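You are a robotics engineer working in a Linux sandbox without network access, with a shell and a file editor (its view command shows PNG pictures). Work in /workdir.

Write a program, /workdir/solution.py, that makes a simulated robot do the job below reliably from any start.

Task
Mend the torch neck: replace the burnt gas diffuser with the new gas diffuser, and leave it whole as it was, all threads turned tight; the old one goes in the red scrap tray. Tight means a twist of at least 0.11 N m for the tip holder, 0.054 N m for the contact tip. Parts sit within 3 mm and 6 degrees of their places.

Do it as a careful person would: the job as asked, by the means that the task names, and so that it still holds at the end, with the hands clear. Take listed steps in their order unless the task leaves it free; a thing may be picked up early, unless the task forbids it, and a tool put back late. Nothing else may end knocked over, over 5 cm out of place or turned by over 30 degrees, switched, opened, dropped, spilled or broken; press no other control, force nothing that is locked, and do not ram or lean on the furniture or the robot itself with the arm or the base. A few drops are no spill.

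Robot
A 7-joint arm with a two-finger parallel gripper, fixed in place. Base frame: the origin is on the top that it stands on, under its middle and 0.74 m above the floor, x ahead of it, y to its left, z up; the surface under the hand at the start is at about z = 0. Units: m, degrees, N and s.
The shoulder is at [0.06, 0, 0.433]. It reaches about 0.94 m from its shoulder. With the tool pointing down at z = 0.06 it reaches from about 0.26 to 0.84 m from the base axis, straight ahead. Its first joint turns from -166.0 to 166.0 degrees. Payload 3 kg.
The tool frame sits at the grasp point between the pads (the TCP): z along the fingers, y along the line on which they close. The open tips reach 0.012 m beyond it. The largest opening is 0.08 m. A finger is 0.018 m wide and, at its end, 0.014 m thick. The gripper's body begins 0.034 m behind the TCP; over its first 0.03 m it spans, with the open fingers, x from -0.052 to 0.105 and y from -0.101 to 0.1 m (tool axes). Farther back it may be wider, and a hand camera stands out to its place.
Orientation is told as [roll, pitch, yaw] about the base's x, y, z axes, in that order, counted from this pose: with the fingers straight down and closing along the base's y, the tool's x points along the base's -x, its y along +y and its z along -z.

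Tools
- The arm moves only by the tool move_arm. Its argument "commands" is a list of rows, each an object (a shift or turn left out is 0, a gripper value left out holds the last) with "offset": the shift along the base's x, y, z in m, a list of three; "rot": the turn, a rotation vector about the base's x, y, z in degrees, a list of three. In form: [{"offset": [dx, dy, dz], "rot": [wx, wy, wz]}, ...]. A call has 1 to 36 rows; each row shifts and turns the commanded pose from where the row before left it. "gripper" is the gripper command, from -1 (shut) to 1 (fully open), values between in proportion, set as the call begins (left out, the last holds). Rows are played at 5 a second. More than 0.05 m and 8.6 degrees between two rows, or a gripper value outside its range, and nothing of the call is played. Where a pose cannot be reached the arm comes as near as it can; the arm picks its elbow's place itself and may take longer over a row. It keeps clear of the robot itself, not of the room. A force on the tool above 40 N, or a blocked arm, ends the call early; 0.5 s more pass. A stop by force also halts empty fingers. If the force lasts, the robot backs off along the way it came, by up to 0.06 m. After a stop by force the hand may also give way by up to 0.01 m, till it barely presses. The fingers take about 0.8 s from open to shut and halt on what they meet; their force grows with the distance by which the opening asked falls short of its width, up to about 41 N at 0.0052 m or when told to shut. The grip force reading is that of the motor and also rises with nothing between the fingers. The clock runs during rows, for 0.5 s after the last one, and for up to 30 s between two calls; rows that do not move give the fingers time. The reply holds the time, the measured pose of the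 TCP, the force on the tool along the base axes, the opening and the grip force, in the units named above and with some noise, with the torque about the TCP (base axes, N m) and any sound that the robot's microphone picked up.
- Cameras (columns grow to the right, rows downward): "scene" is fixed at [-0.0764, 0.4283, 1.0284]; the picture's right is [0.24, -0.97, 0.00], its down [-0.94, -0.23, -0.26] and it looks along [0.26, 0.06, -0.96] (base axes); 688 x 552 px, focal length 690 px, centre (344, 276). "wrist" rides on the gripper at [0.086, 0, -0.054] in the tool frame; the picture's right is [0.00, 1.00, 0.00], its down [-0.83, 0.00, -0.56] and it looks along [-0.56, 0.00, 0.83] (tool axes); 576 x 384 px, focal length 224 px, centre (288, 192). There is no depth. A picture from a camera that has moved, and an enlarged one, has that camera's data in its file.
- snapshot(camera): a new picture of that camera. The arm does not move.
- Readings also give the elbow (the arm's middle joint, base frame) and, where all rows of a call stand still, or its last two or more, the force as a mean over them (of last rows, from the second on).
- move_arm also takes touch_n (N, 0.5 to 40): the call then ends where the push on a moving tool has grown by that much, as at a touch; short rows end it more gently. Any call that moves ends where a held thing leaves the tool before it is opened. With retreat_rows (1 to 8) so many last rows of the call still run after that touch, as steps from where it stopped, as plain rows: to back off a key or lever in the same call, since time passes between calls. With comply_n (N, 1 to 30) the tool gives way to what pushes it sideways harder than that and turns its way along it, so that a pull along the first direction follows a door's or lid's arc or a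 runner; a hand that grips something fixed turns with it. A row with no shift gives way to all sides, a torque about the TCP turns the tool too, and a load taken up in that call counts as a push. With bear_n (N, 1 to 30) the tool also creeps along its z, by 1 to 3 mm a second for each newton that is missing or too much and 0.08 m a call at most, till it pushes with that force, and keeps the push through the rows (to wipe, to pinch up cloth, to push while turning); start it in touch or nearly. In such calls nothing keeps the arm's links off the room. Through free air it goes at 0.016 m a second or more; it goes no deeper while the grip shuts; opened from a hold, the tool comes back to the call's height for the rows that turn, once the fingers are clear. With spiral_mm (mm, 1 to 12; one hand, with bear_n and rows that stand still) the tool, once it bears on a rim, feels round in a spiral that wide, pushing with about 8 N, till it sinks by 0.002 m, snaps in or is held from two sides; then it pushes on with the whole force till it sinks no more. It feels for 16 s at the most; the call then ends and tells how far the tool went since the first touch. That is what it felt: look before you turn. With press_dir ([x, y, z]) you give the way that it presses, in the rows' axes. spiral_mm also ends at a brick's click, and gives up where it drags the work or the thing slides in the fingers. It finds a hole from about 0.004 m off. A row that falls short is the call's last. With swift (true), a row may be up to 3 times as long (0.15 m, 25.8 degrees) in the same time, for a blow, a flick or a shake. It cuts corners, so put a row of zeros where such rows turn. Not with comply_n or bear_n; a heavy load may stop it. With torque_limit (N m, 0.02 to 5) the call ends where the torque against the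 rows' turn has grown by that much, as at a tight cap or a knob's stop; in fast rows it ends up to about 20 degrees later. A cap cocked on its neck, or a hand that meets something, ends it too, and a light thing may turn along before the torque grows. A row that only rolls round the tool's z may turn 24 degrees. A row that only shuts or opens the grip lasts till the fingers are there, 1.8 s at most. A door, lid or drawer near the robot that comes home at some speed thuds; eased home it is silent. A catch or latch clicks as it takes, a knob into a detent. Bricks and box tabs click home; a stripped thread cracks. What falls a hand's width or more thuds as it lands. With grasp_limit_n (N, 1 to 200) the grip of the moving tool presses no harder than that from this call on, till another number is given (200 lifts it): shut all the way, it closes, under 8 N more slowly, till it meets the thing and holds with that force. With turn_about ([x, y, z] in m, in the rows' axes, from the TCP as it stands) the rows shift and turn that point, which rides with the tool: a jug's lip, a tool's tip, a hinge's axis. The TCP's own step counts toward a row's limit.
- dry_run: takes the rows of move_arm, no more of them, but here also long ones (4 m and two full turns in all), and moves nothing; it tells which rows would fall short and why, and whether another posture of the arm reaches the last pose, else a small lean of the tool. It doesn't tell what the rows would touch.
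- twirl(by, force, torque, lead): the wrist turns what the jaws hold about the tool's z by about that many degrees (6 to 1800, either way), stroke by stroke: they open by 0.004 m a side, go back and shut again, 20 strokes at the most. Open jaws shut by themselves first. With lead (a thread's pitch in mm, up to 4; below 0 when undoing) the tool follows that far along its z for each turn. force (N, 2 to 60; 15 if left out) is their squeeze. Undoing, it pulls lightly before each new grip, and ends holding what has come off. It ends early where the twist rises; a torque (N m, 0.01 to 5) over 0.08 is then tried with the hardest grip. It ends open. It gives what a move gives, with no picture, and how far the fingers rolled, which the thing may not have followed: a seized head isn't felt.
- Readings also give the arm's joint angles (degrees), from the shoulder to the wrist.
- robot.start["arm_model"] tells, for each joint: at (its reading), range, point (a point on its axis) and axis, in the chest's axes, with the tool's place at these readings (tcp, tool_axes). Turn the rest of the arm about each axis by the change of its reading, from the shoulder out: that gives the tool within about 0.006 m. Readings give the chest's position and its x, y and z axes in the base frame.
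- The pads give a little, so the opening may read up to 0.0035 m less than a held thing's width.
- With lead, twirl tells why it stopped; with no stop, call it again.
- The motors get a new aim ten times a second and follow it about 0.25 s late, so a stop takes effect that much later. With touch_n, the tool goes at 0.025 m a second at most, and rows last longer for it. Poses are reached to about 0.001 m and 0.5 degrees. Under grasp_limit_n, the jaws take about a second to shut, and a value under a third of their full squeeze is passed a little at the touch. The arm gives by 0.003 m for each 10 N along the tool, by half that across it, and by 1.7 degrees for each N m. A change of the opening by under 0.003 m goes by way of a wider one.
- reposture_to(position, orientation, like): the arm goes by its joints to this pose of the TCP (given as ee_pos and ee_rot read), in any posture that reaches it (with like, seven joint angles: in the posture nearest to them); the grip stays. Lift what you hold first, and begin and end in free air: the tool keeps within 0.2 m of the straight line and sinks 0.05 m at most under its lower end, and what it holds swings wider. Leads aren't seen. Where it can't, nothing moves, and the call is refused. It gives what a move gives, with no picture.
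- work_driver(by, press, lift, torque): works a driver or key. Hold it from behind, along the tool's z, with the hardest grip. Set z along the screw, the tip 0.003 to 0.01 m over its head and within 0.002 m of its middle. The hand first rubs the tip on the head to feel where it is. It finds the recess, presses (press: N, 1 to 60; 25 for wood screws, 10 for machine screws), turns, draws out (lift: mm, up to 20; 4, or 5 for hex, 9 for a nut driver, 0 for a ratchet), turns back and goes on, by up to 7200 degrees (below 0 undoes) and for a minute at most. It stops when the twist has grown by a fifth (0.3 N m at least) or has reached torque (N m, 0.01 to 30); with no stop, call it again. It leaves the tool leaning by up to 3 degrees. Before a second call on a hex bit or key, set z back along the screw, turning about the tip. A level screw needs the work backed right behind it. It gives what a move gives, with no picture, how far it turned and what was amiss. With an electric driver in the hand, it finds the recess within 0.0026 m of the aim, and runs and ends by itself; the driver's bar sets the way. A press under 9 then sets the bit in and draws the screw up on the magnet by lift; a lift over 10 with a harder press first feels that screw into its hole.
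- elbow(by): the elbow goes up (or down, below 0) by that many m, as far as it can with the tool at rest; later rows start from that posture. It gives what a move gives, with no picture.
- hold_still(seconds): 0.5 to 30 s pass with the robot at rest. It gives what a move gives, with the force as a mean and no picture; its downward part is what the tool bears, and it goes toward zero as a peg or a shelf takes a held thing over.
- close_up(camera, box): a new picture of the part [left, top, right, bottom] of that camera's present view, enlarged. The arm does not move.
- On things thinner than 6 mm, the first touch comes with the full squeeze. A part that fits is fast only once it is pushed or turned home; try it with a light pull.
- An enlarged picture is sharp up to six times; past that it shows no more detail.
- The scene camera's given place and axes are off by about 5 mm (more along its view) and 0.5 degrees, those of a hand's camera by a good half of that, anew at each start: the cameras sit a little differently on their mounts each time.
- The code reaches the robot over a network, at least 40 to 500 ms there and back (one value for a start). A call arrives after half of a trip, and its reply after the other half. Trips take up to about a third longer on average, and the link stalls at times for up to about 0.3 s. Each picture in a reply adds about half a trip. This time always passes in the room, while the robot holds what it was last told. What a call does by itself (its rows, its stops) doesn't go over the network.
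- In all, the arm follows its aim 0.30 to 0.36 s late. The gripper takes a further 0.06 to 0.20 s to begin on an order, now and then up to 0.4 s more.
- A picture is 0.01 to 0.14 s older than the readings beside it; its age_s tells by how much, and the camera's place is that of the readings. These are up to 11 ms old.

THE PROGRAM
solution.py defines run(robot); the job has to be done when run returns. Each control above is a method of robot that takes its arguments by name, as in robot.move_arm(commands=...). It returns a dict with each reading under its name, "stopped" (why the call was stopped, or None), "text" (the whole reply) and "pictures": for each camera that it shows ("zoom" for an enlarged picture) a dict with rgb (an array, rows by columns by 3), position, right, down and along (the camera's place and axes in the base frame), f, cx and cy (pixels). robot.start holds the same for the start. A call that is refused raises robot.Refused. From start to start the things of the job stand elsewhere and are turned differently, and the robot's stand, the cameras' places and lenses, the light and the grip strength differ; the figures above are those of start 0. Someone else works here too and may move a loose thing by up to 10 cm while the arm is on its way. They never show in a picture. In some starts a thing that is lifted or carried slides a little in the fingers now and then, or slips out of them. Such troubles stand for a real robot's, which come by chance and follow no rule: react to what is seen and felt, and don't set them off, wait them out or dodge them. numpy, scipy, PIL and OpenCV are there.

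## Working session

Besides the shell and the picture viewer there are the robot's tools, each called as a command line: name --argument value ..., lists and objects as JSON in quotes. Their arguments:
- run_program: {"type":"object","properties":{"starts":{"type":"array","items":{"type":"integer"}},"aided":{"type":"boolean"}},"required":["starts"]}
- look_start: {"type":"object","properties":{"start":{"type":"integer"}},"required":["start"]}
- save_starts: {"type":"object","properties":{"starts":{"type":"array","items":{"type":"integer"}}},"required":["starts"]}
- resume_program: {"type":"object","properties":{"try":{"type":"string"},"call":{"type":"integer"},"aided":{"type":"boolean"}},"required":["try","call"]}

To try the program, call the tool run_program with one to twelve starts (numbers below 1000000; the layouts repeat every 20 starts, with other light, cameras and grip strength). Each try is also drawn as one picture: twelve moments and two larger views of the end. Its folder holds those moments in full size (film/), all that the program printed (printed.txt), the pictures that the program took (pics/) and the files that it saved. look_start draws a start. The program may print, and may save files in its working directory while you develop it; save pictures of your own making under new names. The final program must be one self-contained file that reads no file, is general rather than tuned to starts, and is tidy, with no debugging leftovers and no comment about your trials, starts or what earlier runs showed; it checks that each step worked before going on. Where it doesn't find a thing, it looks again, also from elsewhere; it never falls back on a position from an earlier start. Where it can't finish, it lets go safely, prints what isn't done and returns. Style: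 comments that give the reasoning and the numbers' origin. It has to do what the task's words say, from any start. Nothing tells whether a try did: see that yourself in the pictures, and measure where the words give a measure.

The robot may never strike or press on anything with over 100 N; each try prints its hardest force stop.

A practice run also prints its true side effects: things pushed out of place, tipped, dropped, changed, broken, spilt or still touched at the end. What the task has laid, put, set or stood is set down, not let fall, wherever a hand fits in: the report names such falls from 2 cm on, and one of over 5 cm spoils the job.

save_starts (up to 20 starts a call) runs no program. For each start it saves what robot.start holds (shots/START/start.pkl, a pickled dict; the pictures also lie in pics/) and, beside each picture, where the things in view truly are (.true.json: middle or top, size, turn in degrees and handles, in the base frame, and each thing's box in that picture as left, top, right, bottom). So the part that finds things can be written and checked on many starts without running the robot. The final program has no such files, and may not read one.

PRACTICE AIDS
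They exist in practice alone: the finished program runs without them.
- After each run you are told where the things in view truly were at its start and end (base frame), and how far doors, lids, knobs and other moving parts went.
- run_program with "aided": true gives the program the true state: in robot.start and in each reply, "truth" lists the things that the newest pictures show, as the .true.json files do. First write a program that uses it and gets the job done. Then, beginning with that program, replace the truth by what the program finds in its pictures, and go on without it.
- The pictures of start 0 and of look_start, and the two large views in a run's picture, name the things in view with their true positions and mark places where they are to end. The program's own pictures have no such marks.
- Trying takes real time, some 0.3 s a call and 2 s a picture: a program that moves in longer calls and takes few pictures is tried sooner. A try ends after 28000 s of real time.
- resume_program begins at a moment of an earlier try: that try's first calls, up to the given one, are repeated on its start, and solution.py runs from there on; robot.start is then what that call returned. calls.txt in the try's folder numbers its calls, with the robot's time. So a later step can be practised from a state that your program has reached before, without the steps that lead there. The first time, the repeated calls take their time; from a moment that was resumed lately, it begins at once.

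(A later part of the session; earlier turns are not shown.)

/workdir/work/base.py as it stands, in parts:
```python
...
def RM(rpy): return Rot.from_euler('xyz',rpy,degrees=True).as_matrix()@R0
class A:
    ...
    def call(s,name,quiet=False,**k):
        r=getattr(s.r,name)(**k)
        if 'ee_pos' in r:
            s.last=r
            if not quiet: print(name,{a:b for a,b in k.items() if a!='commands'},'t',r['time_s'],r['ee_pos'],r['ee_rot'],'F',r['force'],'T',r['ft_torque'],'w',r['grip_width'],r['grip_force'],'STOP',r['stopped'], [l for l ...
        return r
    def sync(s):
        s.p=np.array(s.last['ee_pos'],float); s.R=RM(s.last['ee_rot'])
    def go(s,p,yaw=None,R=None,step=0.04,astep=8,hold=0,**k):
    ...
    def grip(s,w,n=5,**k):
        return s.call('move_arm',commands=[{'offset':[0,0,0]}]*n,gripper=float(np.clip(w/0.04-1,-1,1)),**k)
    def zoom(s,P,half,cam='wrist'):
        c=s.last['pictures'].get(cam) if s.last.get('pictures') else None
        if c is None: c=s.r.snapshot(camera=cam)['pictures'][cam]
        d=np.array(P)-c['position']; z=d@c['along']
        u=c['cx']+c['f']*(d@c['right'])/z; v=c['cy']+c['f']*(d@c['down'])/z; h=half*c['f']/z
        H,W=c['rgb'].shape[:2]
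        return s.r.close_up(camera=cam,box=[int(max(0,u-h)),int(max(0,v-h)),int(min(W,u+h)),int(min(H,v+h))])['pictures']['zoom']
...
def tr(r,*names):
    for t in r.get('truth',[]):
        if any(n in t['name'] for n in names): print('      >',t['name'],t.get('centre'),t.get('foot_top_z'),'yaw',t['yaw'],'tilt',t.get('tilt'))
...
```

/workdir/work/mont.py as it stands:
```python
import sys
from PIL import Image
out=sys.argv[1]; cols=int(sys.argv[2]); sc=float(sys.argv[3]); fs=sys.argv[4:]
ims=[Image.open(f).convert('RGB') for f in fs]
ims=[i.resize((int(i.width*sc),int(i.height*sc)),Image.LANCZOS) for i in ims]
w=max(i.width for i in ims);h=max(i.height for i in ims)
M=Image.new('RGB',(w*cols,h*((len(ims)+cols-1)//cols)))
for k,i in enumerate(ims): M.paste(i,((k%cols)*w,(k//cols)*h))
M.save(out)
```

resume_program --try "005_start7" --call 40 --aided true

```text
start 7: the program ran to its end; ended at 483 s after 310 calls; force stops 0; side effects: torch holder is still touched; picture: runs/007_start7/film.png
truly, at the start (base frame, m): new gas diffuser middle [0.311, 0.308, 0.008], turned -133.0 degrees; contact tip middle [0.24, 0.5, 0.161], turned -90.0 degrees; gas nozzle middle [0.24, 0.5, 0.133], turned -90.0 degrees; red scrap tray top [0.198, 0.765, 0.004], turned -73.0 degrees; leaflet middle [0.459, 0.561, 0.133], turned -96.0 degrees
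truly, at the end (base frame, m): new gas diffuser middle [0.311, 0.308, 0.008], turned -133.0 degrees; spatter ring middle [0.24, 0.5, 0.121], turned -94.0 degrees; tip holder middle [0.24, 0.5, 0.138], turned -104.0 degrees; contact tip middle [0.24, 0.5, 0.161], turned -104.0 degrees; gas nozzle middle [0.251, 0.378, 0.063], turned -90.0 degrees; burnt gas diffuser middle [0.24, 0.5, 0.108], turned -92.0 degrees; red scrap tray top [0.198, 0.765, 0.004], turned -73.0 degrees; leaflet middle [0.459, 0.561, 0.133], turned -96.0 degrees; scrap tray middle [0.198, 0.765, 0.015], turned -73.0 degrees
e: [-0.01, 0.01, 0.03]
grip_width: 0.0346
grip_force: 0.2
joint angles: [89.4, 28.6, -17.2, 129.1, 19.6, 24.9, 26.5]
elbow: [0.0876, 0.2207, 0.6753]
chest position: [-0.0001, 0.0001, 0.433]
chest axes: [[1.0, 0.0, 0.0], [0.0, 1.0, 0.0], [0.0, 0.0, 1.0]]
-0.010 sd 0.023
move_arm {'gripper': -1.0} t 80.9 [0.2403, 0.5, 0.1489] [-0.2, 0.2, 29.9] F [-0.6, 0.3, -0.4] T [0.01, 0.0, 0.01] w 0.0171 45.1 STOP None ['mean force: [-0.25, 0.16, 0.16]']
0.002 sd 0.020
30.5 [-0.1, 0.2, 30.2] 0.0171 -0.1 -0.015 sd 0.026 None
31.0 [0.0, 0.2, 30.7] 0.0171 -0.08 -0.022 sd 0.019 None
32.0 [0.0, 0.2, 31.8] 0.0171 -0.09 -0.011 sd 0.011 None
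33.0 [0.0, 0.2, 32.8] 0.0171 -0.11 -0.035 sd 0.029 None
35.0 [0.0, 0.2, 34.8] 0.0171 -0.07 -0.014 sd 0.019 None
37.0 [0.0, 0.2, 36.8] 0.0171 -0.02 -0.005 sd 0.017 None
40.0 [0.0, 0.2, 39.9] 0.0171 -0.03 -0.019 sd 0.016 None
45.0 [0.0, 0.2, 45.2] 0.0171 -0.03 -0.020 sd 0.019 None
50.0 [0.0, 0.2, 50.2] 0.0171 -0.03 -0.005 sd 0.013 None
60.0 [0.0, 0.2, 60.3] 0.0171 -0.01 -0.006 sd 0.023 None
80.0 [0.0, 0.1, 80.1] 0.0171 0.06 -0.004 sd 0.010 None
      > tip holder [0.24, 0.5, 0.138] [0.125, 0.151] yaw -40.0 tilt 0
      > contact tip [0.24, 0.5, 0.161] [0.142, 0.179] yaw -40.0 tilt 0
60.0 [0.0, 0.1, 60.0] 0.0171 0.01 -0.002 sd 0.019 None
50.0 [0.0, 0.1, 50.1] 0.0171 0.01 -0.014 sd 0.021 None
45.0 [0.0, 0.1, 45.2] 0.0171 0.04 0.016 sd 0.017 None
40.0 [0.0, 0.1, 40.3] 0.0171 0.06 0.010 sd 0.017 None
37.0 [0.0, 0.1, 37.3] 0.0171 0.04 0.023 sd 0.017 None
35.0 [0.0, 0.1, 35.3] 0.0171 0.05 0.019 sd 0.023 None
33.0 [0.0, 0.1, 33.4] 0.0171 0.05 0.022 sd 0.019 None
31.0 [0.0, 0.1, 31.4] 0.0171 0.08 0.020 sd 0.017 None
29.0 [0.0, 0.1, 29.4] 0.0171 0.08 0.034 sd 0.035 None
27.0 [0.0, 0.1, 27.5] 0.0171 0.15 0.049 sd 0.024 None
25.0 [0.0, 0.1, 25.5] 0.0171 0.1 0.006 sd 0.030 None
22.0 [0.0, 0.1, 22.4] 0.0171 0.1 0.025 sd 0.034 None
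19.0 [0.0, 0.1, 19.3] 0.017 0.05 0.010 sd 0.029 None
14.0 [0.0, 0.1, 14.3] 0.0167 0.02 -0.026 sd 0.022 None
9.0 [0.0, 0.2, 9.1] 0.0165 0.07 -0.005 sd 0.026 None
4.0 [0.0, 0.3, 4.4] 0.0163 0.13 -0.010 sd 0.038 None
-1.0 [0.0, 0.2, -0.6] 0.0161 0.16 0.041 sd 0.031 None
-11.0 [0.0, 0.2, -10.6] 0.0164 0.12 0.049 sd 0.037 None
-21.0 [0.0, 0.3, -20.4] 0.0164 0.28 0.083 sd 0.039 None
-31.0 [-0.1, -0.1, -30.3] 0.0166 0.25 0.104 sd 0.043 None
-41.0 [0.0, 0.0, -40.6] 0.0168 0.21 0.002 sd 0.046 None
      > tip holder [0.24, 0.5, 0.138] [0.125, 0.151] yaw -104.0 tilt 0
      > contact tip [0.24, 0.5, 0.161] [0.142, 0.179] yaw -104.0 tilt 0
```

```bash
cd /workdir; head -c 2500 runs/007*/printed.txt
```

```text
move_arm {'gripper': -0.12499999999999989} t 61.5 [0.2394, 0.5004, 0.2473] [0.0, 0.0, -0.1] F [-0.1, -1.1, 0.4] T [0.01, 0.01, -0.01] w 0.0346 0.2 STOP None ['mean force: [0.17, -0.18, -0.29]']
move_arm {} t 63.8 [0.2403, 0.4999, 0.1488] [-0.2, 0.2, 29.9] F [0.4, -0.4, 0.0] T [0.01, 0.0, -0.04] w 0.0346 0.1 STOP None ['mean force: [0.15, -0.2, -0.05]']
hold_still {'seconds': 3} t 67.7 [0.2403, 0.4999, 0.1489] [-0.2, 0.2, 29.9] F [0.0, 0.1, 0.4] T [-0.01, 0.01, 0.03] w 0.0346 0.2 STOP None ['mean force: [-0.13, 0.2, -0.11]']
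time_s: 67.7
ee_pos: [0.2403, 0.4999, 0.1489]
ee_rot: [-0.2, 0.2, 29.9]
force: [0.0, 0.1, 0.4]
mean force: [-0.13, 0.2, -0.11]
ft_torque: [-0.01, 0.01, 0.03]
grip_width: 0.0346
grip_force: 0.2
joint angles: [89.4, 28.6, -17.2, 129.1, 19.6, 24.9, 26.5]
elbow: [0.0876, 0.2207, 0.6753]
chest position: [-0.0001, 0.0001, 0.433]
chest axes: [[1.0, 0.0, 0.0], [0.0, 1.0, 0.0], [0.0, 0.0, 1.0]]
-0.010 sd 0.023
move_arm {'gripper': -1.0} t 80.9 [0.2403, 0.5, 0.1489] [-0.2, 0.2, 29.9] F [-0.6, 0.3, -0.4] T [0.01, 0.0, 0.01] w 0.0171 45.1 STOP None ['mean force: [-0.25, 0.16, 0.16]']
0.002 sd 0.020
30.5 [-0.1, 0.2, 30.2] 0.0171 -0.1 -0.015 sd 0.026 None
31.0 [0.0, 0.2, 30.7] 0.0171 -0.08 -0.022 sd 0.019 None
32.0 [0.0, 0.2, 31.8] 0.0171 -0.09 -0.011 sd 0.011 None
33.0 [0.0, 0.2, 32.8] 0.0171 -0.11 -0.035 sd 0.029 None
35.0 [0.0, 0.2, 34.8] 0.0171 -0.07 -0.014 sd 0.019 None
37.0 [0.0, 0.2, 36.8] 0.0171 -0.02 -0.005 sd 0.017 None
40.0 [0.0, 0.2, 39.9] 0.0171 -0.03 -0.019 sd 0.016 None
45.0 [0.0, 0.2, 45.2] 0.0171 -0.03 -0.020 sd 0.019 None
50.0 [0.0, 0.2, 50.2] 0.0171 -0.03 -0.005 sd 0.013 None
60.0 [0.0, 0.2, 60.3] 0.0171 -0.01 -0.006 sd 0.023 None
80.0 [0.0, 0.1, 80.1] 0.0171 0.06 -0.004 sd 0.010 None
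      > tip holder [0.24, 0.5, 0.138] [0.125, 0.151] yaw -40.0 tilt 0
      > contact tip [0.24, 0.5, 0.161] [0.142, 0.179] yaw -40.0 tilt 0
60.0 [0.0, 0.1, 60.0] 0.0171 0.01 -0.002 sd 0.019 None
50.0 [0.0, 0.1, 50.1] 0.0171 0.01 -0.014 sd 0.021 None
45.0 [0.0, 0.1, 45.2] 0.0171 0.04 0.016 sd 0.017 None
40.0 [0.0, 0.1, 40.3] 0.0171 0.06 0.010 sd 0.017 None
37.0 [0.0, 0.1, 37.3] 0.0171 0.04 0.023 sd 0.017 None
35.0 [0.0, 0.1, 35.3] 0.0171 0.05 0.019 sd 0.023 None
33.0 [0.0, 0.1, 33.4] 0.0171 0.05 0.022 sd 0.019 None
31.0 [0.0, 0.1, 31.4] 0.0171 0.08 0.020 sd 0.017 None
29.0 [0.0, 0.1, 29.4] 0.0171 0.08 0.034 sd 0.035 None
27.0 [0.0, 0.1, 27.5] 0.0171 0.15 0.049 sd 0.024 None
25.0 [0.0, 0.1, 25.5] 0.0171 0.1 0.006 sd 0.030 None
22.0 [0.0, 0.1, 22.4] 0.0
```

```bash
cd /workdir; cat >> work/base.py <<'E'
def fine(a,p,yaw,n=2):
    a.go(p,yaw=yaw,hold=1,quiet=True)
    for i in range(n):
        e=np.array(p)-a.last['ee_pos']; w=Rot.from_matrix(RM([0,0,yaw])@RM(a.last['ee_rot']).T).as_rotvec(degrees=True)
        print('   fine',e*1000,w)
        if np.abs(e).max()<.00021 and np.abs(w).max()<.25: break
        a.call('move_arm',quiet=True,commands=[{'offset':list(e),'rot':list(w)},{'offset':[0,0,0]}])
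def helix(a,deg,pitch,pre=0,step=24,hold=2,**k):
    n=int(np.ceil(abs(deg)/step))
    rows=[{'offset':[0,0,pre]}]*(pre!=0)+[{'offset':[0,0,pitch*deg/360/n],'rot':[0,0,deg/n]}]*n+[{'offset':[0,0,0]}]*hold
    r=a.call('move_arm',commands=rows,**k)
    a.p=a.p+[0,0,pre+pitch*deg/360]; a.R=Rot.from_euler('z',deg,degrees=True).as_matrix()@a.R
    if r['stopped']: a.sync()
    return r
E
cat > work/e2.py <<'E'
def run(robot):
    a=A(robot)
    T=np.array([.24,.5,0])
    a.grip(.035,1)
    a.go(T+[0,0,.19],yaw=-60)
    fine(a,T+[0,0,.149],-60)
    for i in range(7):
        a.grip(0,1)
        r=helix(a,300,.0015)
        r=a.go(a.p+[0,0,.0015],hold=3)
        if i%2==0 or i>3: tr(robot.snapshot(camera='wrist'),'tip')
        if r['mean force'][2]>-2.5: break
        a.go(a.p-[0,0,.0015],quiet=True)
        a.grip(.028,1)
        helix(a,-300,0,hold=0)
    a.go(a.p+[0,0,.025],step=.005,hold=2)
    r=robot.snapshot(camera='wrist');tr(r,'tip')
    a.zoom(a.p+[0,0,-.015],.035)
E
cat work/base.py work/e2.py > solution.py
```

```text
(no output)
```

resume_program --try "005_start7" --call 40 --aided true

```text
start 7: the program ran to its end; ended at 123 s after 32 calls; force stops 0; side effects: torch tip is still touched; picture: runs/008_start7/film.png
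truly, at the start (base frame, m): new gas diffuser middle [0.311, 0.308, 0.008], turned -133.0 degrees; contact tip middle [0.24, 0.5, 0.161], turned -90.0 degrees; gas nozzle middle [0.24, 0.5, 0.133], turned -90.0 degrees; red scrap tray top [0.198, 0.765, 0.004], turned -73.0 degrees; leaflet middle [0.459, 0.561, 0.133], turned -96.0 degrees
truly, at the end (base frame, m): new gas diffuser middle [0.311, 0.308, 0.008], turned -133.0 degrees; spatter ring middle [0.24, 0.5, 0.121], turned -90.0 degrees; tip holder middle [0.24, 0.5, 0.142], turned 30.0 degrees; contact tip middle [0.24, 0.5, 0.165], turned 30.0 degrees; gas nozzle middle [0.251, 0.378, 0.063], turned -90.0 degrees; burnt gas diffuser middle [0.24, 0.5, 0.108], turned -90.0 degrees; red scrap tray top [0.198, 0.765, 0.004], turned -73.0 degrees; leaflet middle [0.459, 0.561, 0.133], turned -96.0 degrees; scrap tray middle [0.198, 0.765, 0.015], turned -73.0 degrees
['mean force: [-0.66, -0.23, 0.33]']
move_arm {} t 88.5 [0.24, 0.4996, 0.1508] [0.1, 0.0, -119.6] F [-2.9, -1.9, 0.0] T [-0.01, -0.04, -0.03] w 0.0161 45.3 STOP None ['mean force: [-2.4, -1.65, -0.03]']
move_arm {} t 90.3 [0.24, 0.4996, 0.1508] [0.1, -0.1, -119.7] F [-1.6, -0.5, -3.1] T [0.0, -0.03, 0.02] w 0.0161 44.9 STOP None ['mean force: [-2.39, -0.72, -2.89]']
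move_arm {'gripper': -0.30000000000000004} t 93.1 [0.2406, 0.5002, 0.1518] [0.1, -0.1, -120.2] F [1.2, 0.0, -0.2] T [-0.03, 0.01, -0.02] w 0.0283 0.0 STOP None ['mean force: [-0.62, -0.19, -0.43]']
move_arm {} t 96.7 [0.2406, 0.4998, 0.1513] [0.2, 0.3, -60.6] F [0.0, 0.1, 1.0] T [-0.02, -0.04, 0.02] w 0.0283 0.0 STOP None []
move_arm {'gripper': -1.0} t 98.2 [0.2403, 0.4998, 0.1513] [0.1, 0.3, -60.2] F [-1.1, -1.1, -0.8] T [-0.03, 0.06, -0.05] w 0.0159 45.3 STOP None ['mean force: [-0.8, -0.72, 0.49]']
move_arm {} t 102.2 [0.2401, 0.4996, 0.1525] [0.1, -0.1, -119.8] F [-2.8, -2.4, 0.5] T [-0.02, 0.06, -0.01] w 0.0159 44.5 STOP None ['mean force: [-2.82, -2.56, 0.91]']
move_arm {} t 104.0 [0.2402, 0.4996, 0.1525] [0.1, -0.1, -119.9] F [-2.3, -1.5, -4.7] T [-0.02, 0.04, -0.05] w 0.0159 45.0 STOP None ['mean force: [-2.5, -0.58, -4.28]']
      > tip holder [0.24, 0.5, 0.141] [0.128, 0.154] yaw 91.0 tilt 0
      > contact tip [0.24, 0.5, 0.164] [0.145, 0.182] yaw 91.0 tilt 0
move_arm {'gripper': -0.30000000000000004} t 107.5 [0.2402, 0.4996, 0.1525] [0.1, -0.1, -119.8] F [0.1, 0.0, -0.4] T [0.0, 0.01, 0.0] w 0.0281 0.0 STOP None ['mean force: [-0.29, -0.05, -0.11]']
move_arm {} t 111.1 [0.2404, 0.5001, 0.153] [0.2, -0.2, -60.6] F [0.2, 0.8, -0.1] T [-0.01, 0.01, 0.06] w 0.0281 0.2 STOP None []
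move_arm {'gripper': -1.0} t 112.7 [0.2404, 0.4997, 0.1527] [0.1, -0.2, -60.1] F [-2.8, -2.3, 1.3] T [-0.03, 0.04, 0.0] w 0.0158 44.8 STOP None ['mean force: [-1.33, -0.9, 0.11]']
move_arm {} t 116.7 [0.24, 0.4994, 0.1537] [0.1, 0.0, -119.7] F [-1.7, -2.9, 1.2] T [-0.01, 0.01, -0.01] w 0.0158 44.7 STOP None ['mean force: [-2.4, -1.67, 0.34]']
move_arm {} t 118.5 [0.24, 0.4994, 0.1537] [0.1, 0.0, -119.9] F [-1.9, -1.3, -2.3] T [-0.04, 0.02, -0.02] w 0.0158 44.4 STOP None ['mean force: [-2.39, -1.58, -2.09]']
move_arm {} t 120.8 [0.2394, 0.4988, 0.1701] [0.0, -0.3, -120.0] F [-0.2, 5.4, -25.1] T [0.05, 0.0, 0.02] w 0.0112 45.0 STOP None ['mean force: [-1.12, 6.08, -25.15]']
      > tip holder [0.24, 0.5, 0.142] [0.129, 0.155] yaw 30.0 tilt 0
      > contact tip [0.24, 0.5, 0.165] [0.147, 0.184] yaw 30.0 tilt 0
```

```bash
cd /workdir; head -c 4200 runs/008*/printed.txt | sed 's/move_arm//; s/STOP None//'
```

```text
 {'gripper': -0.12499999999999989} t 60.7 [0.2394, 0.5004, 0.2472] [0.0, 0.0, -0.1] F [-0.1, -1.1, 0.4] T [0.01, 0.01, -0.01] w 0.0346 0.2  ['mean force: [0.23, -0.24, -0.4]']
 {} t 63.3 [0.2408, 0.5001, 0.1894] [-0.1, 0.0, -59.9] F [0.4, -0.4, 0.0] T [0.01, -0.05, 0.02] w 0.0346 0.0  []
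   fine [-1.3  0.5  1.2] [ 0.05   -0.0866  0.    ]
   fine [ 1.2 -0.9 -0.9] [ 0.0501 -0.0866 -0.1   ]
 {'gripper': -1.0} t 69.1 [0.2405, 0.4992, 0.1486] [0.3, 0.1, -59.9] F [-2.6, -1.8, -0.1] T [0.0, 0.03, 0.05] w 0.0163 44.5  ['mean force: [-1.24, -1.29, 0.26]']
 {} t 73.1 [0.2398, 0.4992, 0.1498] [0.3, 0.0, -119.5] F [-3.0, -4.7, 1.6] T [0.03, -0.01, 0.0] w 0.0163 44.7  ['mean force: [-3.87, -4.25, 1.75]']
 {} t 74.9 [0.2398, 0.4992, 0.1498] [0.3, -0.1, -119.5] F [-2.4, -2.8, -3.3] T [0.02, -0.01, 0.0] w 0.0163 44.9  ['mean force: [-3.05, -2.22, -3.5]']
      > tip holder [0.24, 0.5, 0.139] [0.126, 0.152] yaw -150.0 tilt 0
      > contact tip [0.24, 0.5, 0.162] [0.143, 0.18] yaw -150.0 tilt 0
 {'gripper': -0.30000000000000004} t 79.1 [0.2398, 0.4992, 0.1497] [0.3, -0.2, -119.3] F [0.8, 0.9, 0.1] T [0.02, -0.01, -0.03] w 0.0283 0.0  ['mean force: [-0.1, 0.1, 0.03]']
 {} t 82.7 [0.2411, 0.4997, 0.1499] [0.1, 0.3, -60.3] F [-0.8, -1.5, 0.0] T [0.01, -0.04, 0.01] w 0.0283 0.1  []
 {'gripper': -1.0} t 84.5 [0.2403, 0.5, 0.1498] [0.0, -0.3, -59.9] F [-2.8, -0.1, -1.0] T [-0.01, 0.02, 0.02] w 0.0161 45.1  ['mean force: [-0.66, -0.23, 0.33]']
 {} t 88.5 [0.24, 0.4996, 0.1508] [0.1, 0.0, -119.6] F [-2.9, -1.9, 0.0] T [-0.01, -0.04, -0.03] w 0.0161 45.3  ['mean force: [-2.4, -1.65, -0.03]']
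 {} t 90.3 [0.24, 0.4996, 0.1508] [0.1, -0.1, -119.7] F [-1.6, -0.5, -3.1] T [0.0, -0.03, 0.02] w 0.0161 44.9  ['mean force: [-2.39, -0.72, -2.89]']
 {'gripper': -0.30000000000000004} t 93.1 [0.2406, 0.5002, 0.1518] [0.1, -0.1, -120.2] F [1.2, 0.0, -0.2] T [-0.03, 0.01, -0.02] w 0.0283 0.0  ['mean force: [-0.62, -0.19, -0.43]']
 {} t 96.7 [0.2406, 0.4998, 0.1513] [0.2, 0.3, -60.6] F [0.0, 0.1, 1.0] T [-0.02, -0.04, 0.02] w 0.0283 0.0  []
 {'gripper': -1.0} t 98.2 [0.2403, 0.4998, 0.1513] [0.1, 0.3, -60.2] F [-1.1, -1.1, -0.8] T [-0.03, 0.06, -0.05] w 0.0159 45.3  ['mean force: [-0.8, -0.72, 0.49]']
 {} t 102.2 [0.2401, 0.4996, 0.1525] [0.1, -0.1, -119.8] F [-2.8, -2.4, 0.5] T [-0.02, 0.06, -0.01] w 0.0159 44.5  ['mean force: [-2.82, -2.56, 0.91]']
 {} t 104.0 [0.2402, 0.4996, 0.1525] [0.1, -0.1, -119.9] F [-2.3, -1.5, -4.7] T [-0.02, 0.04, -0.05] w 0.0159 45.0  ['mean force: [-2.5, -0.58, -4.28]']
      > tip holder [0.24, 0.5, 0.141] [0.128, 0.154] yaw 91.0 tilt 0
      > contact tip [0.24, 0.5, 0.164] [0.145, 0.182] yaw 91.0 tilt 0
 {'gripper': -0.30000000000000004} t 107.5 [0.2402, 0.4996, 0.1525] [0.1, -0.1, -119.8] F [0.1, 0.0, -0.4] T [0.0, 0.01, 0.0] w 0.0281 0.0  ['mean force: [-0.29, -0.05, -0.11]']
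 {} t 111.1 [0.2404, 0.5001, 0.153] [0.2, -0.2, -60.6] F [0.2, 0.8, -0.1] T [-0.01, 0.01, 0.06] w 0.0281 0.2  []
 {'gripper': -1.0} t 112.7 [0.2404, 0.4997, 0.1527] [0.1, -0.2, -60.1] F [-2.8, -2.3, 1.3] T [-0.03, 0.04, 0.0] w 0.0158 44.8  ['mean force: [-1.33, -0.9, 0.11]']
 {} t 116.7 [0.24, 0.4994, 0.1537] [0.1, 0.0, -119.7] F [-1.7, -2.9, 1.2] T [-0.01, 0.01, -0.01] w 0.0158 44.7  ['mean force: [-2.4, -1.67, 0.34]']
 {} t 118.5 [0.24, 0.4994, 0.1537] [0.1, 0.0, -119.9] F [-1.9, -1.3, -2.3] T [-0.04, 0.02, -0.02] w 0.0158 44.4  ['mean force: [-2.39, -1.58, -2.09]']
 {} t 120.8 [0.2394, 0.4988, 0.1701] [0.0, -0.3, -120.0] F [-0.2, 5.4, -25.1] T [0.05, 0.0, 0.02] w 0.0112 45.0  ['mean force: [-1.12, 6.08, -25.15]']
      > tip holder [0.24, 0.5, 0.142] [0.129, 0.155] yaw 30.0 tilt 0
      > contact tip [0.24, 0.5, 0.165] [0.147, 0.184] yaw 30.0 tilt 0
```

```bash
cd /workdir; cat > work/e2.py <<'E'
def run(robot):
    a=A(robot)
    T=np.array([.24,.5,0])
    p0=a.p.copy()
    def err(s): print(s,((np.array(a.last['ee_pos'])-a.p)*1000).round(1),Rot.from_matrix(RM(a.last['ee_rot'])@a.R.T).as_rotvec(degrees=True).round(1),a.last['time_s'])
    Z={'offset':[0,0,0]}
    for p,y in [([.24,.5,.21],0),([.25,.27,.21],0),([.25,.27,.09],60),([.25,.27,.07],60)]:
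        a.go(p,yaw=y,quiet=True); err('arrive')
        for i in range(3):
            a.call('move_arm',quiet=True,commands=[Z]*2); err('  hold')
        for d in ([.0003,0,0],[0,.0003,0],[0,0,.0003],[-.001,0,0]):
            a.go(a.p+d,quiet=True); err(f'  step {d}')
E
cat work/base.py work/e2.py > solution.py
```

```text
(no output)
```

resume_program --try "005_start7" --call 40

```text
start 7: the program ran to its end; ended at 102 s after 32 calls; force stops 0; side effects: none; picture: runs/009_start7/film.png
truly, at the start (base frame, m): new gas diffuser middle [0.311, 0.308, 0.008], turned -133.0 degrees; contact tip middle [0.24, 0.5, 0.161], turned -90.0 degrees; gas nozzle middle [0.24, 0.5, 0.133], turned -90.0 degrees; red scrap tray top [0.198, 0.765, 0.004], turned -73.0 degrees; leaflet middle [0.459, 0.561, 0.133], turned -96.0 degrees
truly, at the end (base frame, m): new gas diffuser middle [0.311, 0.308, 0.008], turned -133.0 degrees; spatter ring middle [0.24, 0.5, 0.121], turned -90.0 degrees; tip holder middle [0.24, 0.5, 0.138], turned -90.0 degrees; contact tip middle [0.24, 0.5, 0.161], turned -90.0 degrees; gas nozzle middle [0.251, 0.378, 0.063], turned -90.0 degrees; burnt gas diffuser middle [0.24, 0.5, 0.108], turned -90.0 degrees; red scrap tray top [0.198, 0.765, 0.004], turned -73.0 degrees; leaflet middle [0.459, 0.561, 0.133], turned -96.0 degrees
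arrive [ 1.1 -0.9  0.3] [ 0.   0.  -0.1] 60.5
  hold [ 1.  -1.   0.4] [ 0.   0.  -0.1] 61.9
  hold [ 1.  -1.   0.4] [ 0.   0.  -0.1] 63.2
  hold [ 1.  -1.   0.4] [ 0.   0.  -0.1] 64.7
  step [0.0003, 0, 0] [1.4 0.1 0.3] [ 0.   0.  -0.1] 65.8
  step [0, 0.0003, 0] [1.  0.5 0.2] [ 0.   0.  -0.1] 67.0
  step [0, 0, 0.0003] [ 1.   0.4 -0.1] [ 0.   0.  -0.1] 68.2
  step [-0.001, 0, 0] [ 1.1 -0.3 -0.1] [ 0.   0.  -0.1] 69.3
arrive [-0.3  0.2 -0.3] [ 0.2 -0.  -0.1] 71.5
  hold [-0.1  0.9 -0.1] [ 0.   0.  -0.1] 72.8
  hold [-0.1  0.9 -0.1] [ 0.   0.  -0.1] 74.2
  hold [-0.1  0.9  0. ] [ 0.   0.  -0.1] 75.7
  step [0.0003, 0, 0] [0.1 0.1 0.1] [ 0.   0.  -0.1] 76.8
  step [0, 0.0003, 0] [ 0.1 -0.2  0.1] [ 0.   0.  -0.1] 78.0
  step [0, 0, 0.0003] [1.  0.5 0.5] [ 0.   0.  -0.1] 79.1
  step [-0.001, 0, 0] [ 1.4 -0.3  0.5] [ 0.   0.  -0.1] 80.3
arrive [ 1.3 -0.1 -0.2] [-0.2  0.1  0.2] 82.9
  hold [ 1.5 -0.1  0.2] [-0.2  0.1 -0.1] 84.2
  hold [ 1.4 -0.1  0.2] [-0.2  0.1 -0.1] 85.6
  hold [ 1.4 -0.1  0.2] [-0.2  0.1 -0.1] 87.0
  step [0.0003, 0, 0] [ 1.1 -0.1  0.2] [-0.2  0.1 -0.1] 88.1
  step [0, 0.0003, 0] [ 1.1 -0.4  0.2] [-0.2  0.1 -0.1] 89.2
  step [0, 0, 0.0003] [ 1.1 -0.4 -0.1] [-0.2  0.1 -0.1] 90.3
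  step [-0.001, 0, 0] [ 1.6  0.6 -0.1] [-0.2  0.1 -0.1] 91.5
arrive [0.5 0.3 0.9] [-0.2  0.1 -0.1] 92.7
  hold [0.4 0.4 0.9] [-0.2  0.1 -0.1] 94.1
  hold [0.4 0.4 0.9] [-0.2  0.1 -0.1] 95.4
  hold [0.4 0.4 0.9] [-0.2  0.1 -0.1] 96.8
  step [0.0003, 0, 0] [0.1 0.4 0.9] [-0.2  0.1 -0.1] 97.9
  step [0, 0.0003, 0] [0.1 0.1 0.9] [-0.2  0.1 -0.1] 99.1
  step [0, 0, 0.0003] [0.1 0.1 0.6] [-0.2  0.1 -0.1] 100.3
  step [-0.001, 0, 0] [1.1 0.1 0.6] [-0.2  0.1 -0.1] 101.5
```

```bash
cd /workdir; head -c 600 runs/009*/printed.txt
```

```text
arrive [ 1.1 -0.9  0.3] [ 0.   0.  -0.1] 60.5
  hold [ 1.  -1.   0.4] [ 0.   0.  -0.1] 61.9
  hold [ 1.  -1.   0.4] [ 0.   0.  -0.1] 63.2
  hold [ 1.  -1.   0.4] [ 0.   0.  -0.1] 64.7
  step [0.0003, 0, 0] [1.4 0.1 0.3] [ 0.   0.  -0.1] 65.8
  step [0, 0.0003, 0] [1.  0.5 0.2] [ 0.   0.  -0.1] 67.0
  step [0, 0, 0.0003] [ 1.   0.4 -0.1] [ 0.   0.  -0.1] 68.2
  step [-0.001, 0, 0] [ 1.1 -0.3 -0.1] [ 0.   0.  -0.1] 69.3
arrive [-0.3  0.2 -0.3] [ 0.2 -0.  -0.1] 71.5
  hold [-0.1  0.9 -0.1] [ 0.   0.  -0.1] 72.8
  hold [-0.1  0.9 -0.1] [ 0.   0.  -0.1] 74.2
  hold [-0.1  0.9  0. ] [ 0.   0.  -0.1]
```

```bash
cd /workdir; cat > work/e2.py <<'E'
def run(robot):
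    a=A(robot)
    T=np.array([.24,.5,0])
    a.p=np.array([.24,.5,.1537]); a.R=RM([0,0,-120])
    a.p=np.array([.24,.5,.1555])
    for i in range(4):
        a.go(a.p-[0,0,.0015],quiet=True)
        a.grip(.028,1,quiet=True)
        helix(a,-300,0,hold=0,quiet=True)
        a.grip(0,1,quiet=True)
        r=helix(a,300,.0015,hold=0)
        z=r['ee_pos'][2]
        r=a.go(a.p+[0,0,.003],hold=2)
        if r['ee_pos'][2]-z>.0015: break
        a.p
        a.go(a.p-[0,0,.0015],quiet=True)
    tr(robot.snapshot(camera='wrist'),'tip')
    a.go(a.p+[0,0,.025],step=.005,hold=2)
    r=robot.snapshot(camera='wrist');tr(r,'tip')
    a.zoom(a.p+[0,0,-.015],.035)
    h=a.last['ee_pos'][2]-[t for t in r['truth'] if t['name']=='tip holder'][0]['foot_top_z'][0]
    print('h',h)
    a.go(a.p+[0,0,.02],yaw=-240); a.go(a.p,yaw=-120); a.go(a.p,yaw=0)
E
sed -i 's/a.go(a.p+\[0,0,.02\],yaw=-240); a.go(a.p,yaw=-120); a.go(a.p,yaw=0)/a.go(a.p+[0,0,.02],yaw=120); a.go(a.p,yaw=0)/' work/e2.py
cat >> work/e2.py <<'E'
    a.go([.25,.266,.2]); a.go([.25,.266,.014+h+.005],step=.02,hold=1)
    for i in range(5):
        r=a.go(a.p-[0,0,.002],hold=2)
        if r['mean force'][2]>2: break
    a.grip(.035,1)
    a.go([.25,.266,.2]); a.go(T+[0,0,.17],hold=1)
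    r=robot.snapshot(camera='wrist');tr(r,'tip','ring','burnt')
    a.zoom(T+[0,0,.125],.025)
    a.go(T+[0,0,.1295],step=.01,hold=2)
    a.zoom(T+[0,0,.125],.025)
    a.grip(0,3)
    a.go(T+[0,0,.17],step=.005,hold=2)
    r=robot.snapshot(camera='wrist');tr(r,'ring','burnt')
    a.zoom(T+[0,0,.14],.035)
E
cat work/base.py work/e2.py > solution.py; grep -n "118.5" runs/008*/calls.txt
```

```text
68:68 118.5 s move_arm
```

resume_program --try "008_start7" --call 68 --aided true

```text
start 7: the program ran to its end; ended at 170 s after 32 calls; force stops 0; side effects: torch ring is still touched; picture: runs/010_start7/film.png
truly, at the start (base frame, m): new gas diffuser middle [0.311, 0.308, 0.008], turned -133.0 degrees; contact tip middle [0.24, 0.5, 0.161], turned -90.0 degrees; gas nozzle middle [0.24, 0.5, 0.133], turned -90.0 degrees; red scrap tray top [0.198, 0.765, 0.004], turned -73.0 degrees; leaflet middle [0.459, 0.561, 0.133], turned -96.0 degrees
truly, at the end (base frame, m): new gas diffuser middle [0.311, 0.308, 0.008], turned -133.0 degrees; spatter ring middle [0.24, 0.5, 0.161], turned -90.0 degrees; tip holder middle [0.25, 0.266, 0.027], turned 91.0 degrees; contact tip middle [0.25, 0.266, 0.05], turned 91.0 degrees; gas nozzle middle [0.251, 0.378, 0.063], turned -90.0 degrees; burnt gas diffuser middle [0.24, 0.5, 0.108], turned -90.0 degrees; red scrap tray top [0.198, 0.765, 0.004], turned -73.0 degrees; leaflet middle [0.459, 0.561, 0.133], turned -96.0 degrees; scrap tray middle [0.198, 0.765, 0.015], turned -73.0 degrees
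aw -29.0 tilt 0
      > contact tip [0.241, 0.501, 0.194] [0.175, 0.212] yaw -29.0 tilt 0
h 0.02479999999999999
move_arm {} t 138.4 [0.2408, 0.4997, 0.2026] [0.4, -0.1, 120.3] F [-0.1, -0.2, -0.4] T [0.0, 0.01, 0.0] w 0.0159 45.0 STOP None []
move_arm {} t 142.4 [0.2408, 0.5, 0.2022] [0.3, 0.2, 0.2] F [0.1, -0.3, -0.1] T [0.01, 0.02, -0.01] w 0.0159 44.5 STOP None []
move_arm {} t 144.6 [0.2507, 0.2661, 0.1983] [0.3, 0.1, -0.1] F [-1.5, 0.0, -0.6] T [-0.04, 0.0, -0.03] w 0.0159 44.9 STOP None []
move_arm {} t 147.4 [0.2517, 0.2655, 0.0432] [0.4, 0.1, -0.2] F [1.2, -1.4, 0.2] T [0.11, 0.03, 0.03] w 0.0159 45.0 STOP None []
move_arm {} t 148.9 [0.2514, 0.2654, 0.041] [0.4, 0.1, -0.1] F [0.6, -0.4, -0.5] T [0.04, -0.01, 0.0] w 0.0159 45.1 STOP None ['mean force: [-0.18, -0.46, -0.28]']
move_arm {} t 150.4 [0.2506, 0.2663, 0.04] [0.4, 0.1, -0.1] F [0.6, 0.2, -0.5] T [0.08, 0.01, -0.01] w 0.0159 45.2 STOP None ['mean force: [0.21, -0.47, -0.35]']
move_arm {} t 152.0 [0.2507, 0.2662, 0.0387] [0.3, 0.1, -0.1] F [-0.5, -1.2, 4.0] T [0.01, -0.01, -0.01] w 0.0159 45.4 STOP None ['mean force: [-0.35, -0.89, 3.19]']
move_arm {'gripper': -0.12499999999999989} t 153.9 [0.2507, 0.2661, 0.0387] [0.3, 0.1, -0.1] F [0.8, 1.0, 0.7] T [0.02, 0.01, -0.03] w 0.0351 0.0 STOP None ['mean force: [-0.2, -0.19, 0.0]']
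move_arm {} t 155.9 [0.2517, 0.2647, 0.1988] [0.2, 0.1, -0.2] F [0.1, 0.1, 0.4] T [0.03, 0.03, 0.0] w 0.0351 0.0 STOP None []
move_arm {} t 158.3 [0.2408, 0.5001, 0.1692] [0.2, 0.1, -0.1] F [0.1, 0.5, -1.3] T [0.0, 0.02, 0.0] w 0.0351 0.1 STOP None []
      > spatter ring [0.24, 0.5, 0.121] [0.116, 0.125] yaw -90.0 tilt 0
      > tip holder [0.25, 0.266, 0.027] [0.014, 0.04] yaw 91.0 tilt 0
      > contact tip [0.25, 0.266, 0.05] [0.031, 0.068] yaw 91.0 tilt 0
      > burnt gas diffuser [0.24, 0.5, 0.108] [0.1, 0.116] yaw -90.0 tilt 0
move_arm {} t 162.3 [0.241, 0.4995, 0.1293] [0.3, 0.1, -0.1] F [0.3, -0.8, 0.7] T [0.03, 0.02, 0.01] w 0.0351 0.1 STOP None ['mean force: [-0.27, 0.41, 0.1]']
move_arm {'gripper': -1.0} t 165.3 [0.241, 0.4996, 0.1294] [0.3, 0.1, -0.1] F [-0.3, -1.0, 0.1] T [-0.02, -0.01, 0.0] w 0.0179 45.2 STOP None ['mean force: [0.05, 0.1, 0.07]']
move_arm {} t 168.6 [0.2413, 0.4997, 0.1696] [0.3, 0.1, -0.1] F [-0.1, 0.1, -0.1] T [-0.01, 0.0, 0.01] w 0.0179 45.0 STOP None ['mean force: [-0.14, -0.02, 0.1]']
      > spatter ring [0.24, 0.5, 0.161] [0.157, 0.166] yaw -90.0 tilt 0
      > burnt gas diffuser [0.24, 0.5, 0.108] [0.1, 0.116] yaw -90.0 tilt 0
```

```bash
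cd /workdir; head -c 1500 runs/010*/printed.txt| sed 's/move_arm//; s/STOP None//'; python3 work/mont.py work/a.png 2 1 $(ls runs/010_start7/pics/*zoom*.png | tail -4)
```

```text
 {} t 128.3 [0.2402, 0.4994, 0.155] [0.3, 0.0, -119.6] F [-3.1, -1.3, 1.2] T [0.0, 0.09, -0.02] w 0.0159 45.5  []
 {} t 129.9 [0.2405, 0.4996, 0.1574] [0.3, 0.0, -119.7] F [-2.4, -1.6, -1.0] T [-0.02, 0.09, -0.01] w 0.0159 44.5  ['mean force: [-2.59, -1.27, -0.97]']
      > tip holder [0.241, 0.5, 0.146] [0.133, 0.159] yaw -28.0 tilt 0
      > contact tip [0.241, 0.5, 0.168] [0.15, 0.187] yaw -28.0 tilt 0
 {} t 132.8 [0.2412, 0.5, 0.1828] [0.3, 0.1, -120.1] F [0.2, 0.0, -0.5] T [-0.03, 0.02, -0.03] w 0.0159 45.2  ['mean force: [-0.23, -0.26, -0.5]']
      > tip holder [0.241, 0.501, 0.171] [0.158, 0.184] yaw -29.0 tilt 0
      > contact tip [0.241, 0.501, 0.194] [0.175, 0.212] yaw -29.0 tilt 0
h 0.02479999999999999
 {} t 138.4 [0.2408, 0.4997, 0.2026] [0.4, -0.1, 120.3] F [-0.1, -0.2, -0.4] T [0.0, 0.01, 0.0] w 0.0159 45.0  []
 {} t 142.4 [0.2408, 0.5, 0.2022] [0.3, 0.2, 0.2] F [0.1, -0.3, -0.1] T [0.01, 0.02, -0.01] w 0.0159 44.5  []
 {} t 144.6 [0.2507, 0.2661, 0.1983] [0.3, 0.1, -0.1] F [-1.5, 0.0, -0.6] T [-0.04, 0.0, -0.03] w 0.0159 44.9  []
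 {} t 147.4 [0.2517, 0.2655, 0.0432] [0.4, 0.1, -0.2] F [1.2, -1.4, 0.2] T [0.11, 0.03, 0.03] w 0.0159 45.0  []
 {} t 148.9 [0.2514, 0.2654, 0.041] [0.4, 0.1, -0.1] F [0.6, -0.4, -0.5] T [0.04, -0.01, 0.0] w 0.0159 45.1  ['mean force: [-0.18, -0.46, -0.28]']
 {} t 150.4 [0.2506, 0.2663, 0.04]
```

View /workdir/work/a.png

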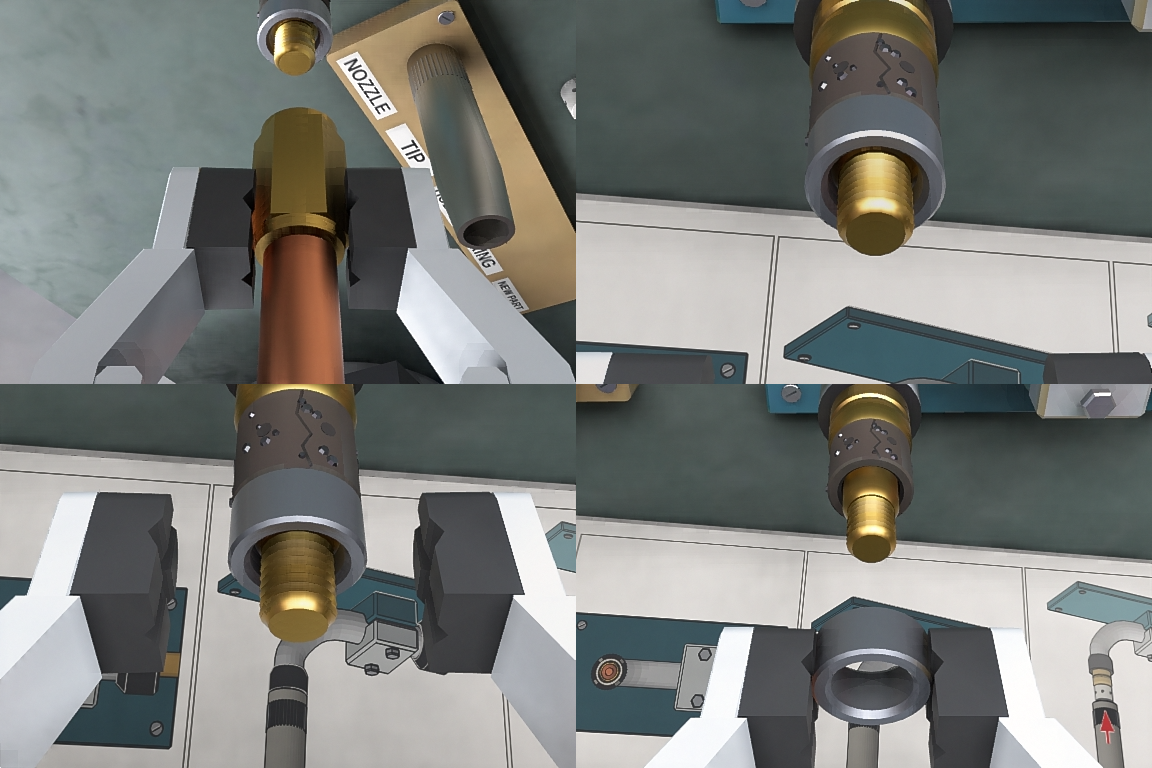

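```bash
cd /workdir; cat >> work/base.py <<'E'
def setdown(a,xy,z):
    a.go([*xy,z+.004],step=.02,hold=1,quiet=True)
    for i in range(5):
        r=a.go(a.p-[0,0,.002],hold=2,quiet=True)
        if r['mean force'][2]>2: break
    print('set',r['ee_pos'],r['mean force'])
E
cat > work/e2.py <<'E'
def run(robot):
    a=A(robot); Q=dict(quiet=True)
    T=np.array([.24,.5,0])
    a.go([.25,.21,.18],yaw=0,**Q); setdown(a,[.25,.21],.0275); a.grip(.035,1,**Q)
    a.go([.25,.21,.18],**Q); a.go(T+[0,0,.17],**Q); a.go(T+[0,0,.114],step=.02,hold=1,**Q)
    a.grip(0,1); a.go(T+[0,0,.18],step=.01)
    a.zoom(T+[0,0,.14],.04)
    a.go([.198,.765,.18],**Q); setdown(a,[.198,.765],.018); a.grip(.04,1,**Q);a.go([.198,.765,.2],**Q)
    a.go([.311,.308,.2],**Q); tr(robot.snapshot(camera='wrist'),'ring','diff');a.go([.311,.308,.014],step=.03,hold=1); a.grip(0,1)
    a.go([.311,.308,.17],**Q); a.go(T+[0,0,.165],hold=1); a.zoom(T+[0,0,.14],.03)
    a.go(T+[0,0,.12],step=.005,touch_n=5)
    setdown(a,T[:2],.114); a.grip(.035,1,**Q); a.go(T+[0,0,.18],**Q)
    a.go([.25,.21,.18],**Q);a.go([.25,.21,.0275],step=.03,hold=1,**Q);a.grip(0,1);a.go([.25,.21,.18],**Q)
    a.go(T+[0,0,.165],hold=1); a.go(T+[0,0,.135],step=.005,touch_n=5)
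    setdown(a,T[:2],.1295); a.grip(.035,1,**Q); a.go(T+[0,0,.18],**Q)
    tr(robot.snapshot(camera='wrist'),'ring','diff')
    a.go([.25,.266,.18],**Q);a.go([.25,.266,.0387],step=.03,hold=1,**Q);a.grip(0,1);a.go([.25,.266,.19],**Q)
    a.go(T+[0,0,.19],yaw=120,**Q);a.go(a.p,yaw=240,**Q)
    a.go(T+[0,0,.168],hold=2)
    tr(robot.snapshot(camera='wrist'),'tip')
E
cat work/base.py work/e2.py > solution.py; tail -3 runs/010*/calls.txt
```

```text
98 168.9 s snapshot
99 169.5 s snapshot
100 170.0 s close_up
```

resume_program --try "010_start7" --call 97 --aided true

```text
start 7: the program ran to its end; ended at 282 s after 64 calls; force stops 0; side effects: none; picture: runs/011_start7/film.png
truly, at the start (base frame, m): new gas diffuser middle [0.311, 0.308, 0.008], turned -133.0 degrees; contact tip middle [0.24, 0.5, 0.161], turned -90.0 degrees; gas nozzle middle [0.24, 0.5, 0.133], turned -90.0 degrees; red scrap tray top [0.198, 0.765, 0.004], turned -73.0 degrees; leaflet middle [0.459, 0.561, 0.133], turned -96.0 degrees
truly, at the end (base frame, m): new gas diffuser middle [0.311, 0.308, 0.008], turned -133.0 degrees; spatter ring middle [0.248, 0.211, 0.019], turned -90.0 degrees; tip holder middle [0.25, 0.266, 0.027], turned 91.0 degrees; contact tip middle [0.25, 0.266, 0.05], turned 91.0 degrees; gas nozzle middle [0.251, 0.378, 0.063], turned -90.0 degrees; burnt gas diffuser middle [0.24, 0.5, 0.108], turned -90.0 degrees; red scrap tray top [0.198, 0.765, 0.004], turned -73.0 degrees; leaflet middle [0.459, 0.561, 0.133], turned -96.0 degrees; scrap tray middle [0.198, 0.765, 0.015], turned -73.0 degrees
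set [0.2493, 0.2108, 0.1751] [-0.19, 0.0, -0.16]
move_arm {'gripper': -1.0} t 188.7 [0.2389, 0.5014, 0.2677] [0.1, 0.0, -0.1] F [0.9, 0.1, -0.3] T [-0.01, -0.03, 0.0] w 0.0 34.7 STOP None ['mean force: [0.14, 0.05, 0.14]']
move_arm {} t 191.1 [0.2391, 0.5014, 0.3334] [0.1, 0.0, -0.1] F [-0.1, 0.4, -0.7] T [-0.06, 0.0, 0.01] w 0.0 34.4 STOP None []
set [0.1969, 0.7669, 0.1646] [-0.48, 0.04, 0.13]
      > new gas diffuser [0.311, 0.308, 0.008] [0.0, 0.016] yaw -133.0 tilt 0
      > spatter ring [0.248, 0.211, 0.019] [0.014, 0.023] yaw -90.0 tilt 0
      > burnt gas diffuser [0.24, 0.5, 0.108] [0.1, 0.116] yaw -90.0 tilt 0
move_arm {} t 215.5 [0.3098, 0.3091, 0.1679] [-0.1, -0.1, 0.0] F [-0.2, 0.0, 0.2] T [0.0, 0.02, -0.01] w 0.0402 0.0 STOP None []
move_arm {'gripper': -1.0} t 217.0 [0.3098, 0.3091, 0.1678] [-0.1, 0.0, 0.0] F [-0.8, -0.3, 0.3] T [0.02, 0.05, -0.04] w 0.0002 35.0 STOP None ['mean force: [0.25, -0.03, -0.05]']
move_arm {} t 221.6 [0.2382, 0.5011, 0.3182] [-0.1, 0.0, 0.0] F [0.1, -0.1, -0.7] T [-0.04, 0.01, -0.02] w 0.0002 34.7 STOP None []
move_arm {'touch_n': 5} t 225.5 [0.2393, 0.5013, 0.273] [-0.1, 0.0, 0.0] F [-0.1, -0.4, -0.4] T [0.02, -0.03, 0.02] w 0.0002 34.8 STOP None []
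set [0.2393, 0.5015, 0.2621] [0.15, 0.03, 0.24]
move_arm {'gripper': -1.0} t 244.2 [0.2491, 0.211, 0.1804] [-0.1, -0.1, 0.0] F [0.3, 0.5, 0.9] T [0.01, -0.01, 0.0] w 0.0 34.4 STOP None ['mean force: [0.17, -0.11, -0.08]']
move_arm {} t 248.7 [0.2387, 0.5008, 0.3165] [-0.1, 0.0, 0.0] F [0.6, 1.1, 0.4] T [-0.02, 0.01, 0.06] w 0.0 34.2 STOP None []
move_arm {'touch_n': 5} t 250.9 [0.2388, 0.5013, 0.2876] [-0.1, 0.0, 0.0] F [0.0, 0.1, 0.2] T [0.0, 0.0, -0.04] w 0.0 34.7 STOP None []
set [0.2391, 0.5012, 0.2764] [0.11, 0.28, -0.01]
      > new gas diffuser [0.311, 0.308, 0.008] [0.0, 0.016] yaw -133.0 tilt 0
      > spatter ring [0.248, 0.211, 0.019] [0.014, 0.023] yaw -90.0 tilt 0
      > burnt gas diffuser [0.24, 0.5, 0.108] [0.1, 0.116] yaw -90.0 tilt 0
move_arm {'gripper': -1.0} t 269.7 [0.2488, 0.2667, 0.1919] [-0.1, -0.1, 0.0] F [-0.3, -0.7, -0.3] T [-0.04, 0.02, 0.04] w 0.0 34.7 STOP None ['mean force: [0.08, 0.07, -0.15]']
move_arm {} t 281.5 [0.2388, 0.5016, 0.3203] [-0.1, 0.0, -120.0] F [0.3, -0.3, -0.3] T [0.02, 0.03, 0.02] w 0.0 35.2 STOP None ['mean force: [0.14, 0.06, -0.24]']
      > tip holder [0.25, 0.266, 0.027] [0.014, 0.04] yaw 91.0 tilt 0
      > contact tip [0.25, 0.266, 0.05] [0.031, 0.068] yaw 91.0 tilt 0
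```

```bash
cd /workdir; head -c 1000 runs/011*/printed.txt| sed 's/move_arm//; s/STOP None//'; tail -3 runs/011*/calls.txt; python3 work/mont.py work/a.png 2 1 $(ls runs/011_start7/pics/*zoom*.png | tail -2)
```

```text
set [0.2493, 0.2108, 0.1751] [-0.19, 0.0, -0.16]
 {'gripper': -1.0} t 188.7 [0.2389, 0.5014, 0.2677] [0.1, 0.0, -0.1] F [0.9, 0.1, -0.3] T [-0.01, -0.03, 0.0] w 0.0 34.7  ['mean force: [0.14, 0.05, 0.14]']
 {} t 191.1 [0.2391, 0.5014, 0.3334] [0.1, 0.0, -0.1] F [-0.1, 0.4, -0.7] T [-0.06, 0.0, 0.01] w 0.0 34.4  []
set [0.1969, 0.7669, 0.1646] [-0.48, 0.04, 0.13]
      > new gas diffuser [0.311, 0.308, 0.008] [0.0, 0.016] yaw -133.0 tilt 0
      > spatter ring [0.248, 0.211, 0.019] [0.014, 0.023] yaw -90.0 tilt 0
      > burnt gas diffuser [0.24, 0.5, 0.108] [0.1, 0.116] yaw -90.0 tilt 0
 {} t 215.5 [0.3098, 0.3091, 0.1679] [-0.1, -0.1, 0.0] F [-0.2, 0.0, 0.2] T [0.0, 0.02, -0.01] w 0.0402 0.0  []
 {'gripper': -1.0} t 217.0 [0.3098, 0.3091, 0.1678] [-0.1, 0.0, 0.0] F [-0.8, -0.3, 0.3] T [0.02, 0.05, -0.04] w 0.0002 35.0  ['mean force: [0.25, -0.03, -0.05]']
 {} t 221.6 [0.2382, 0.5011, 0.3182] [-0.1, 0.0, 0.0] F159 279.9 s move_arm
160 281.5 s move_arm
161 281.9 s snapshot
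```

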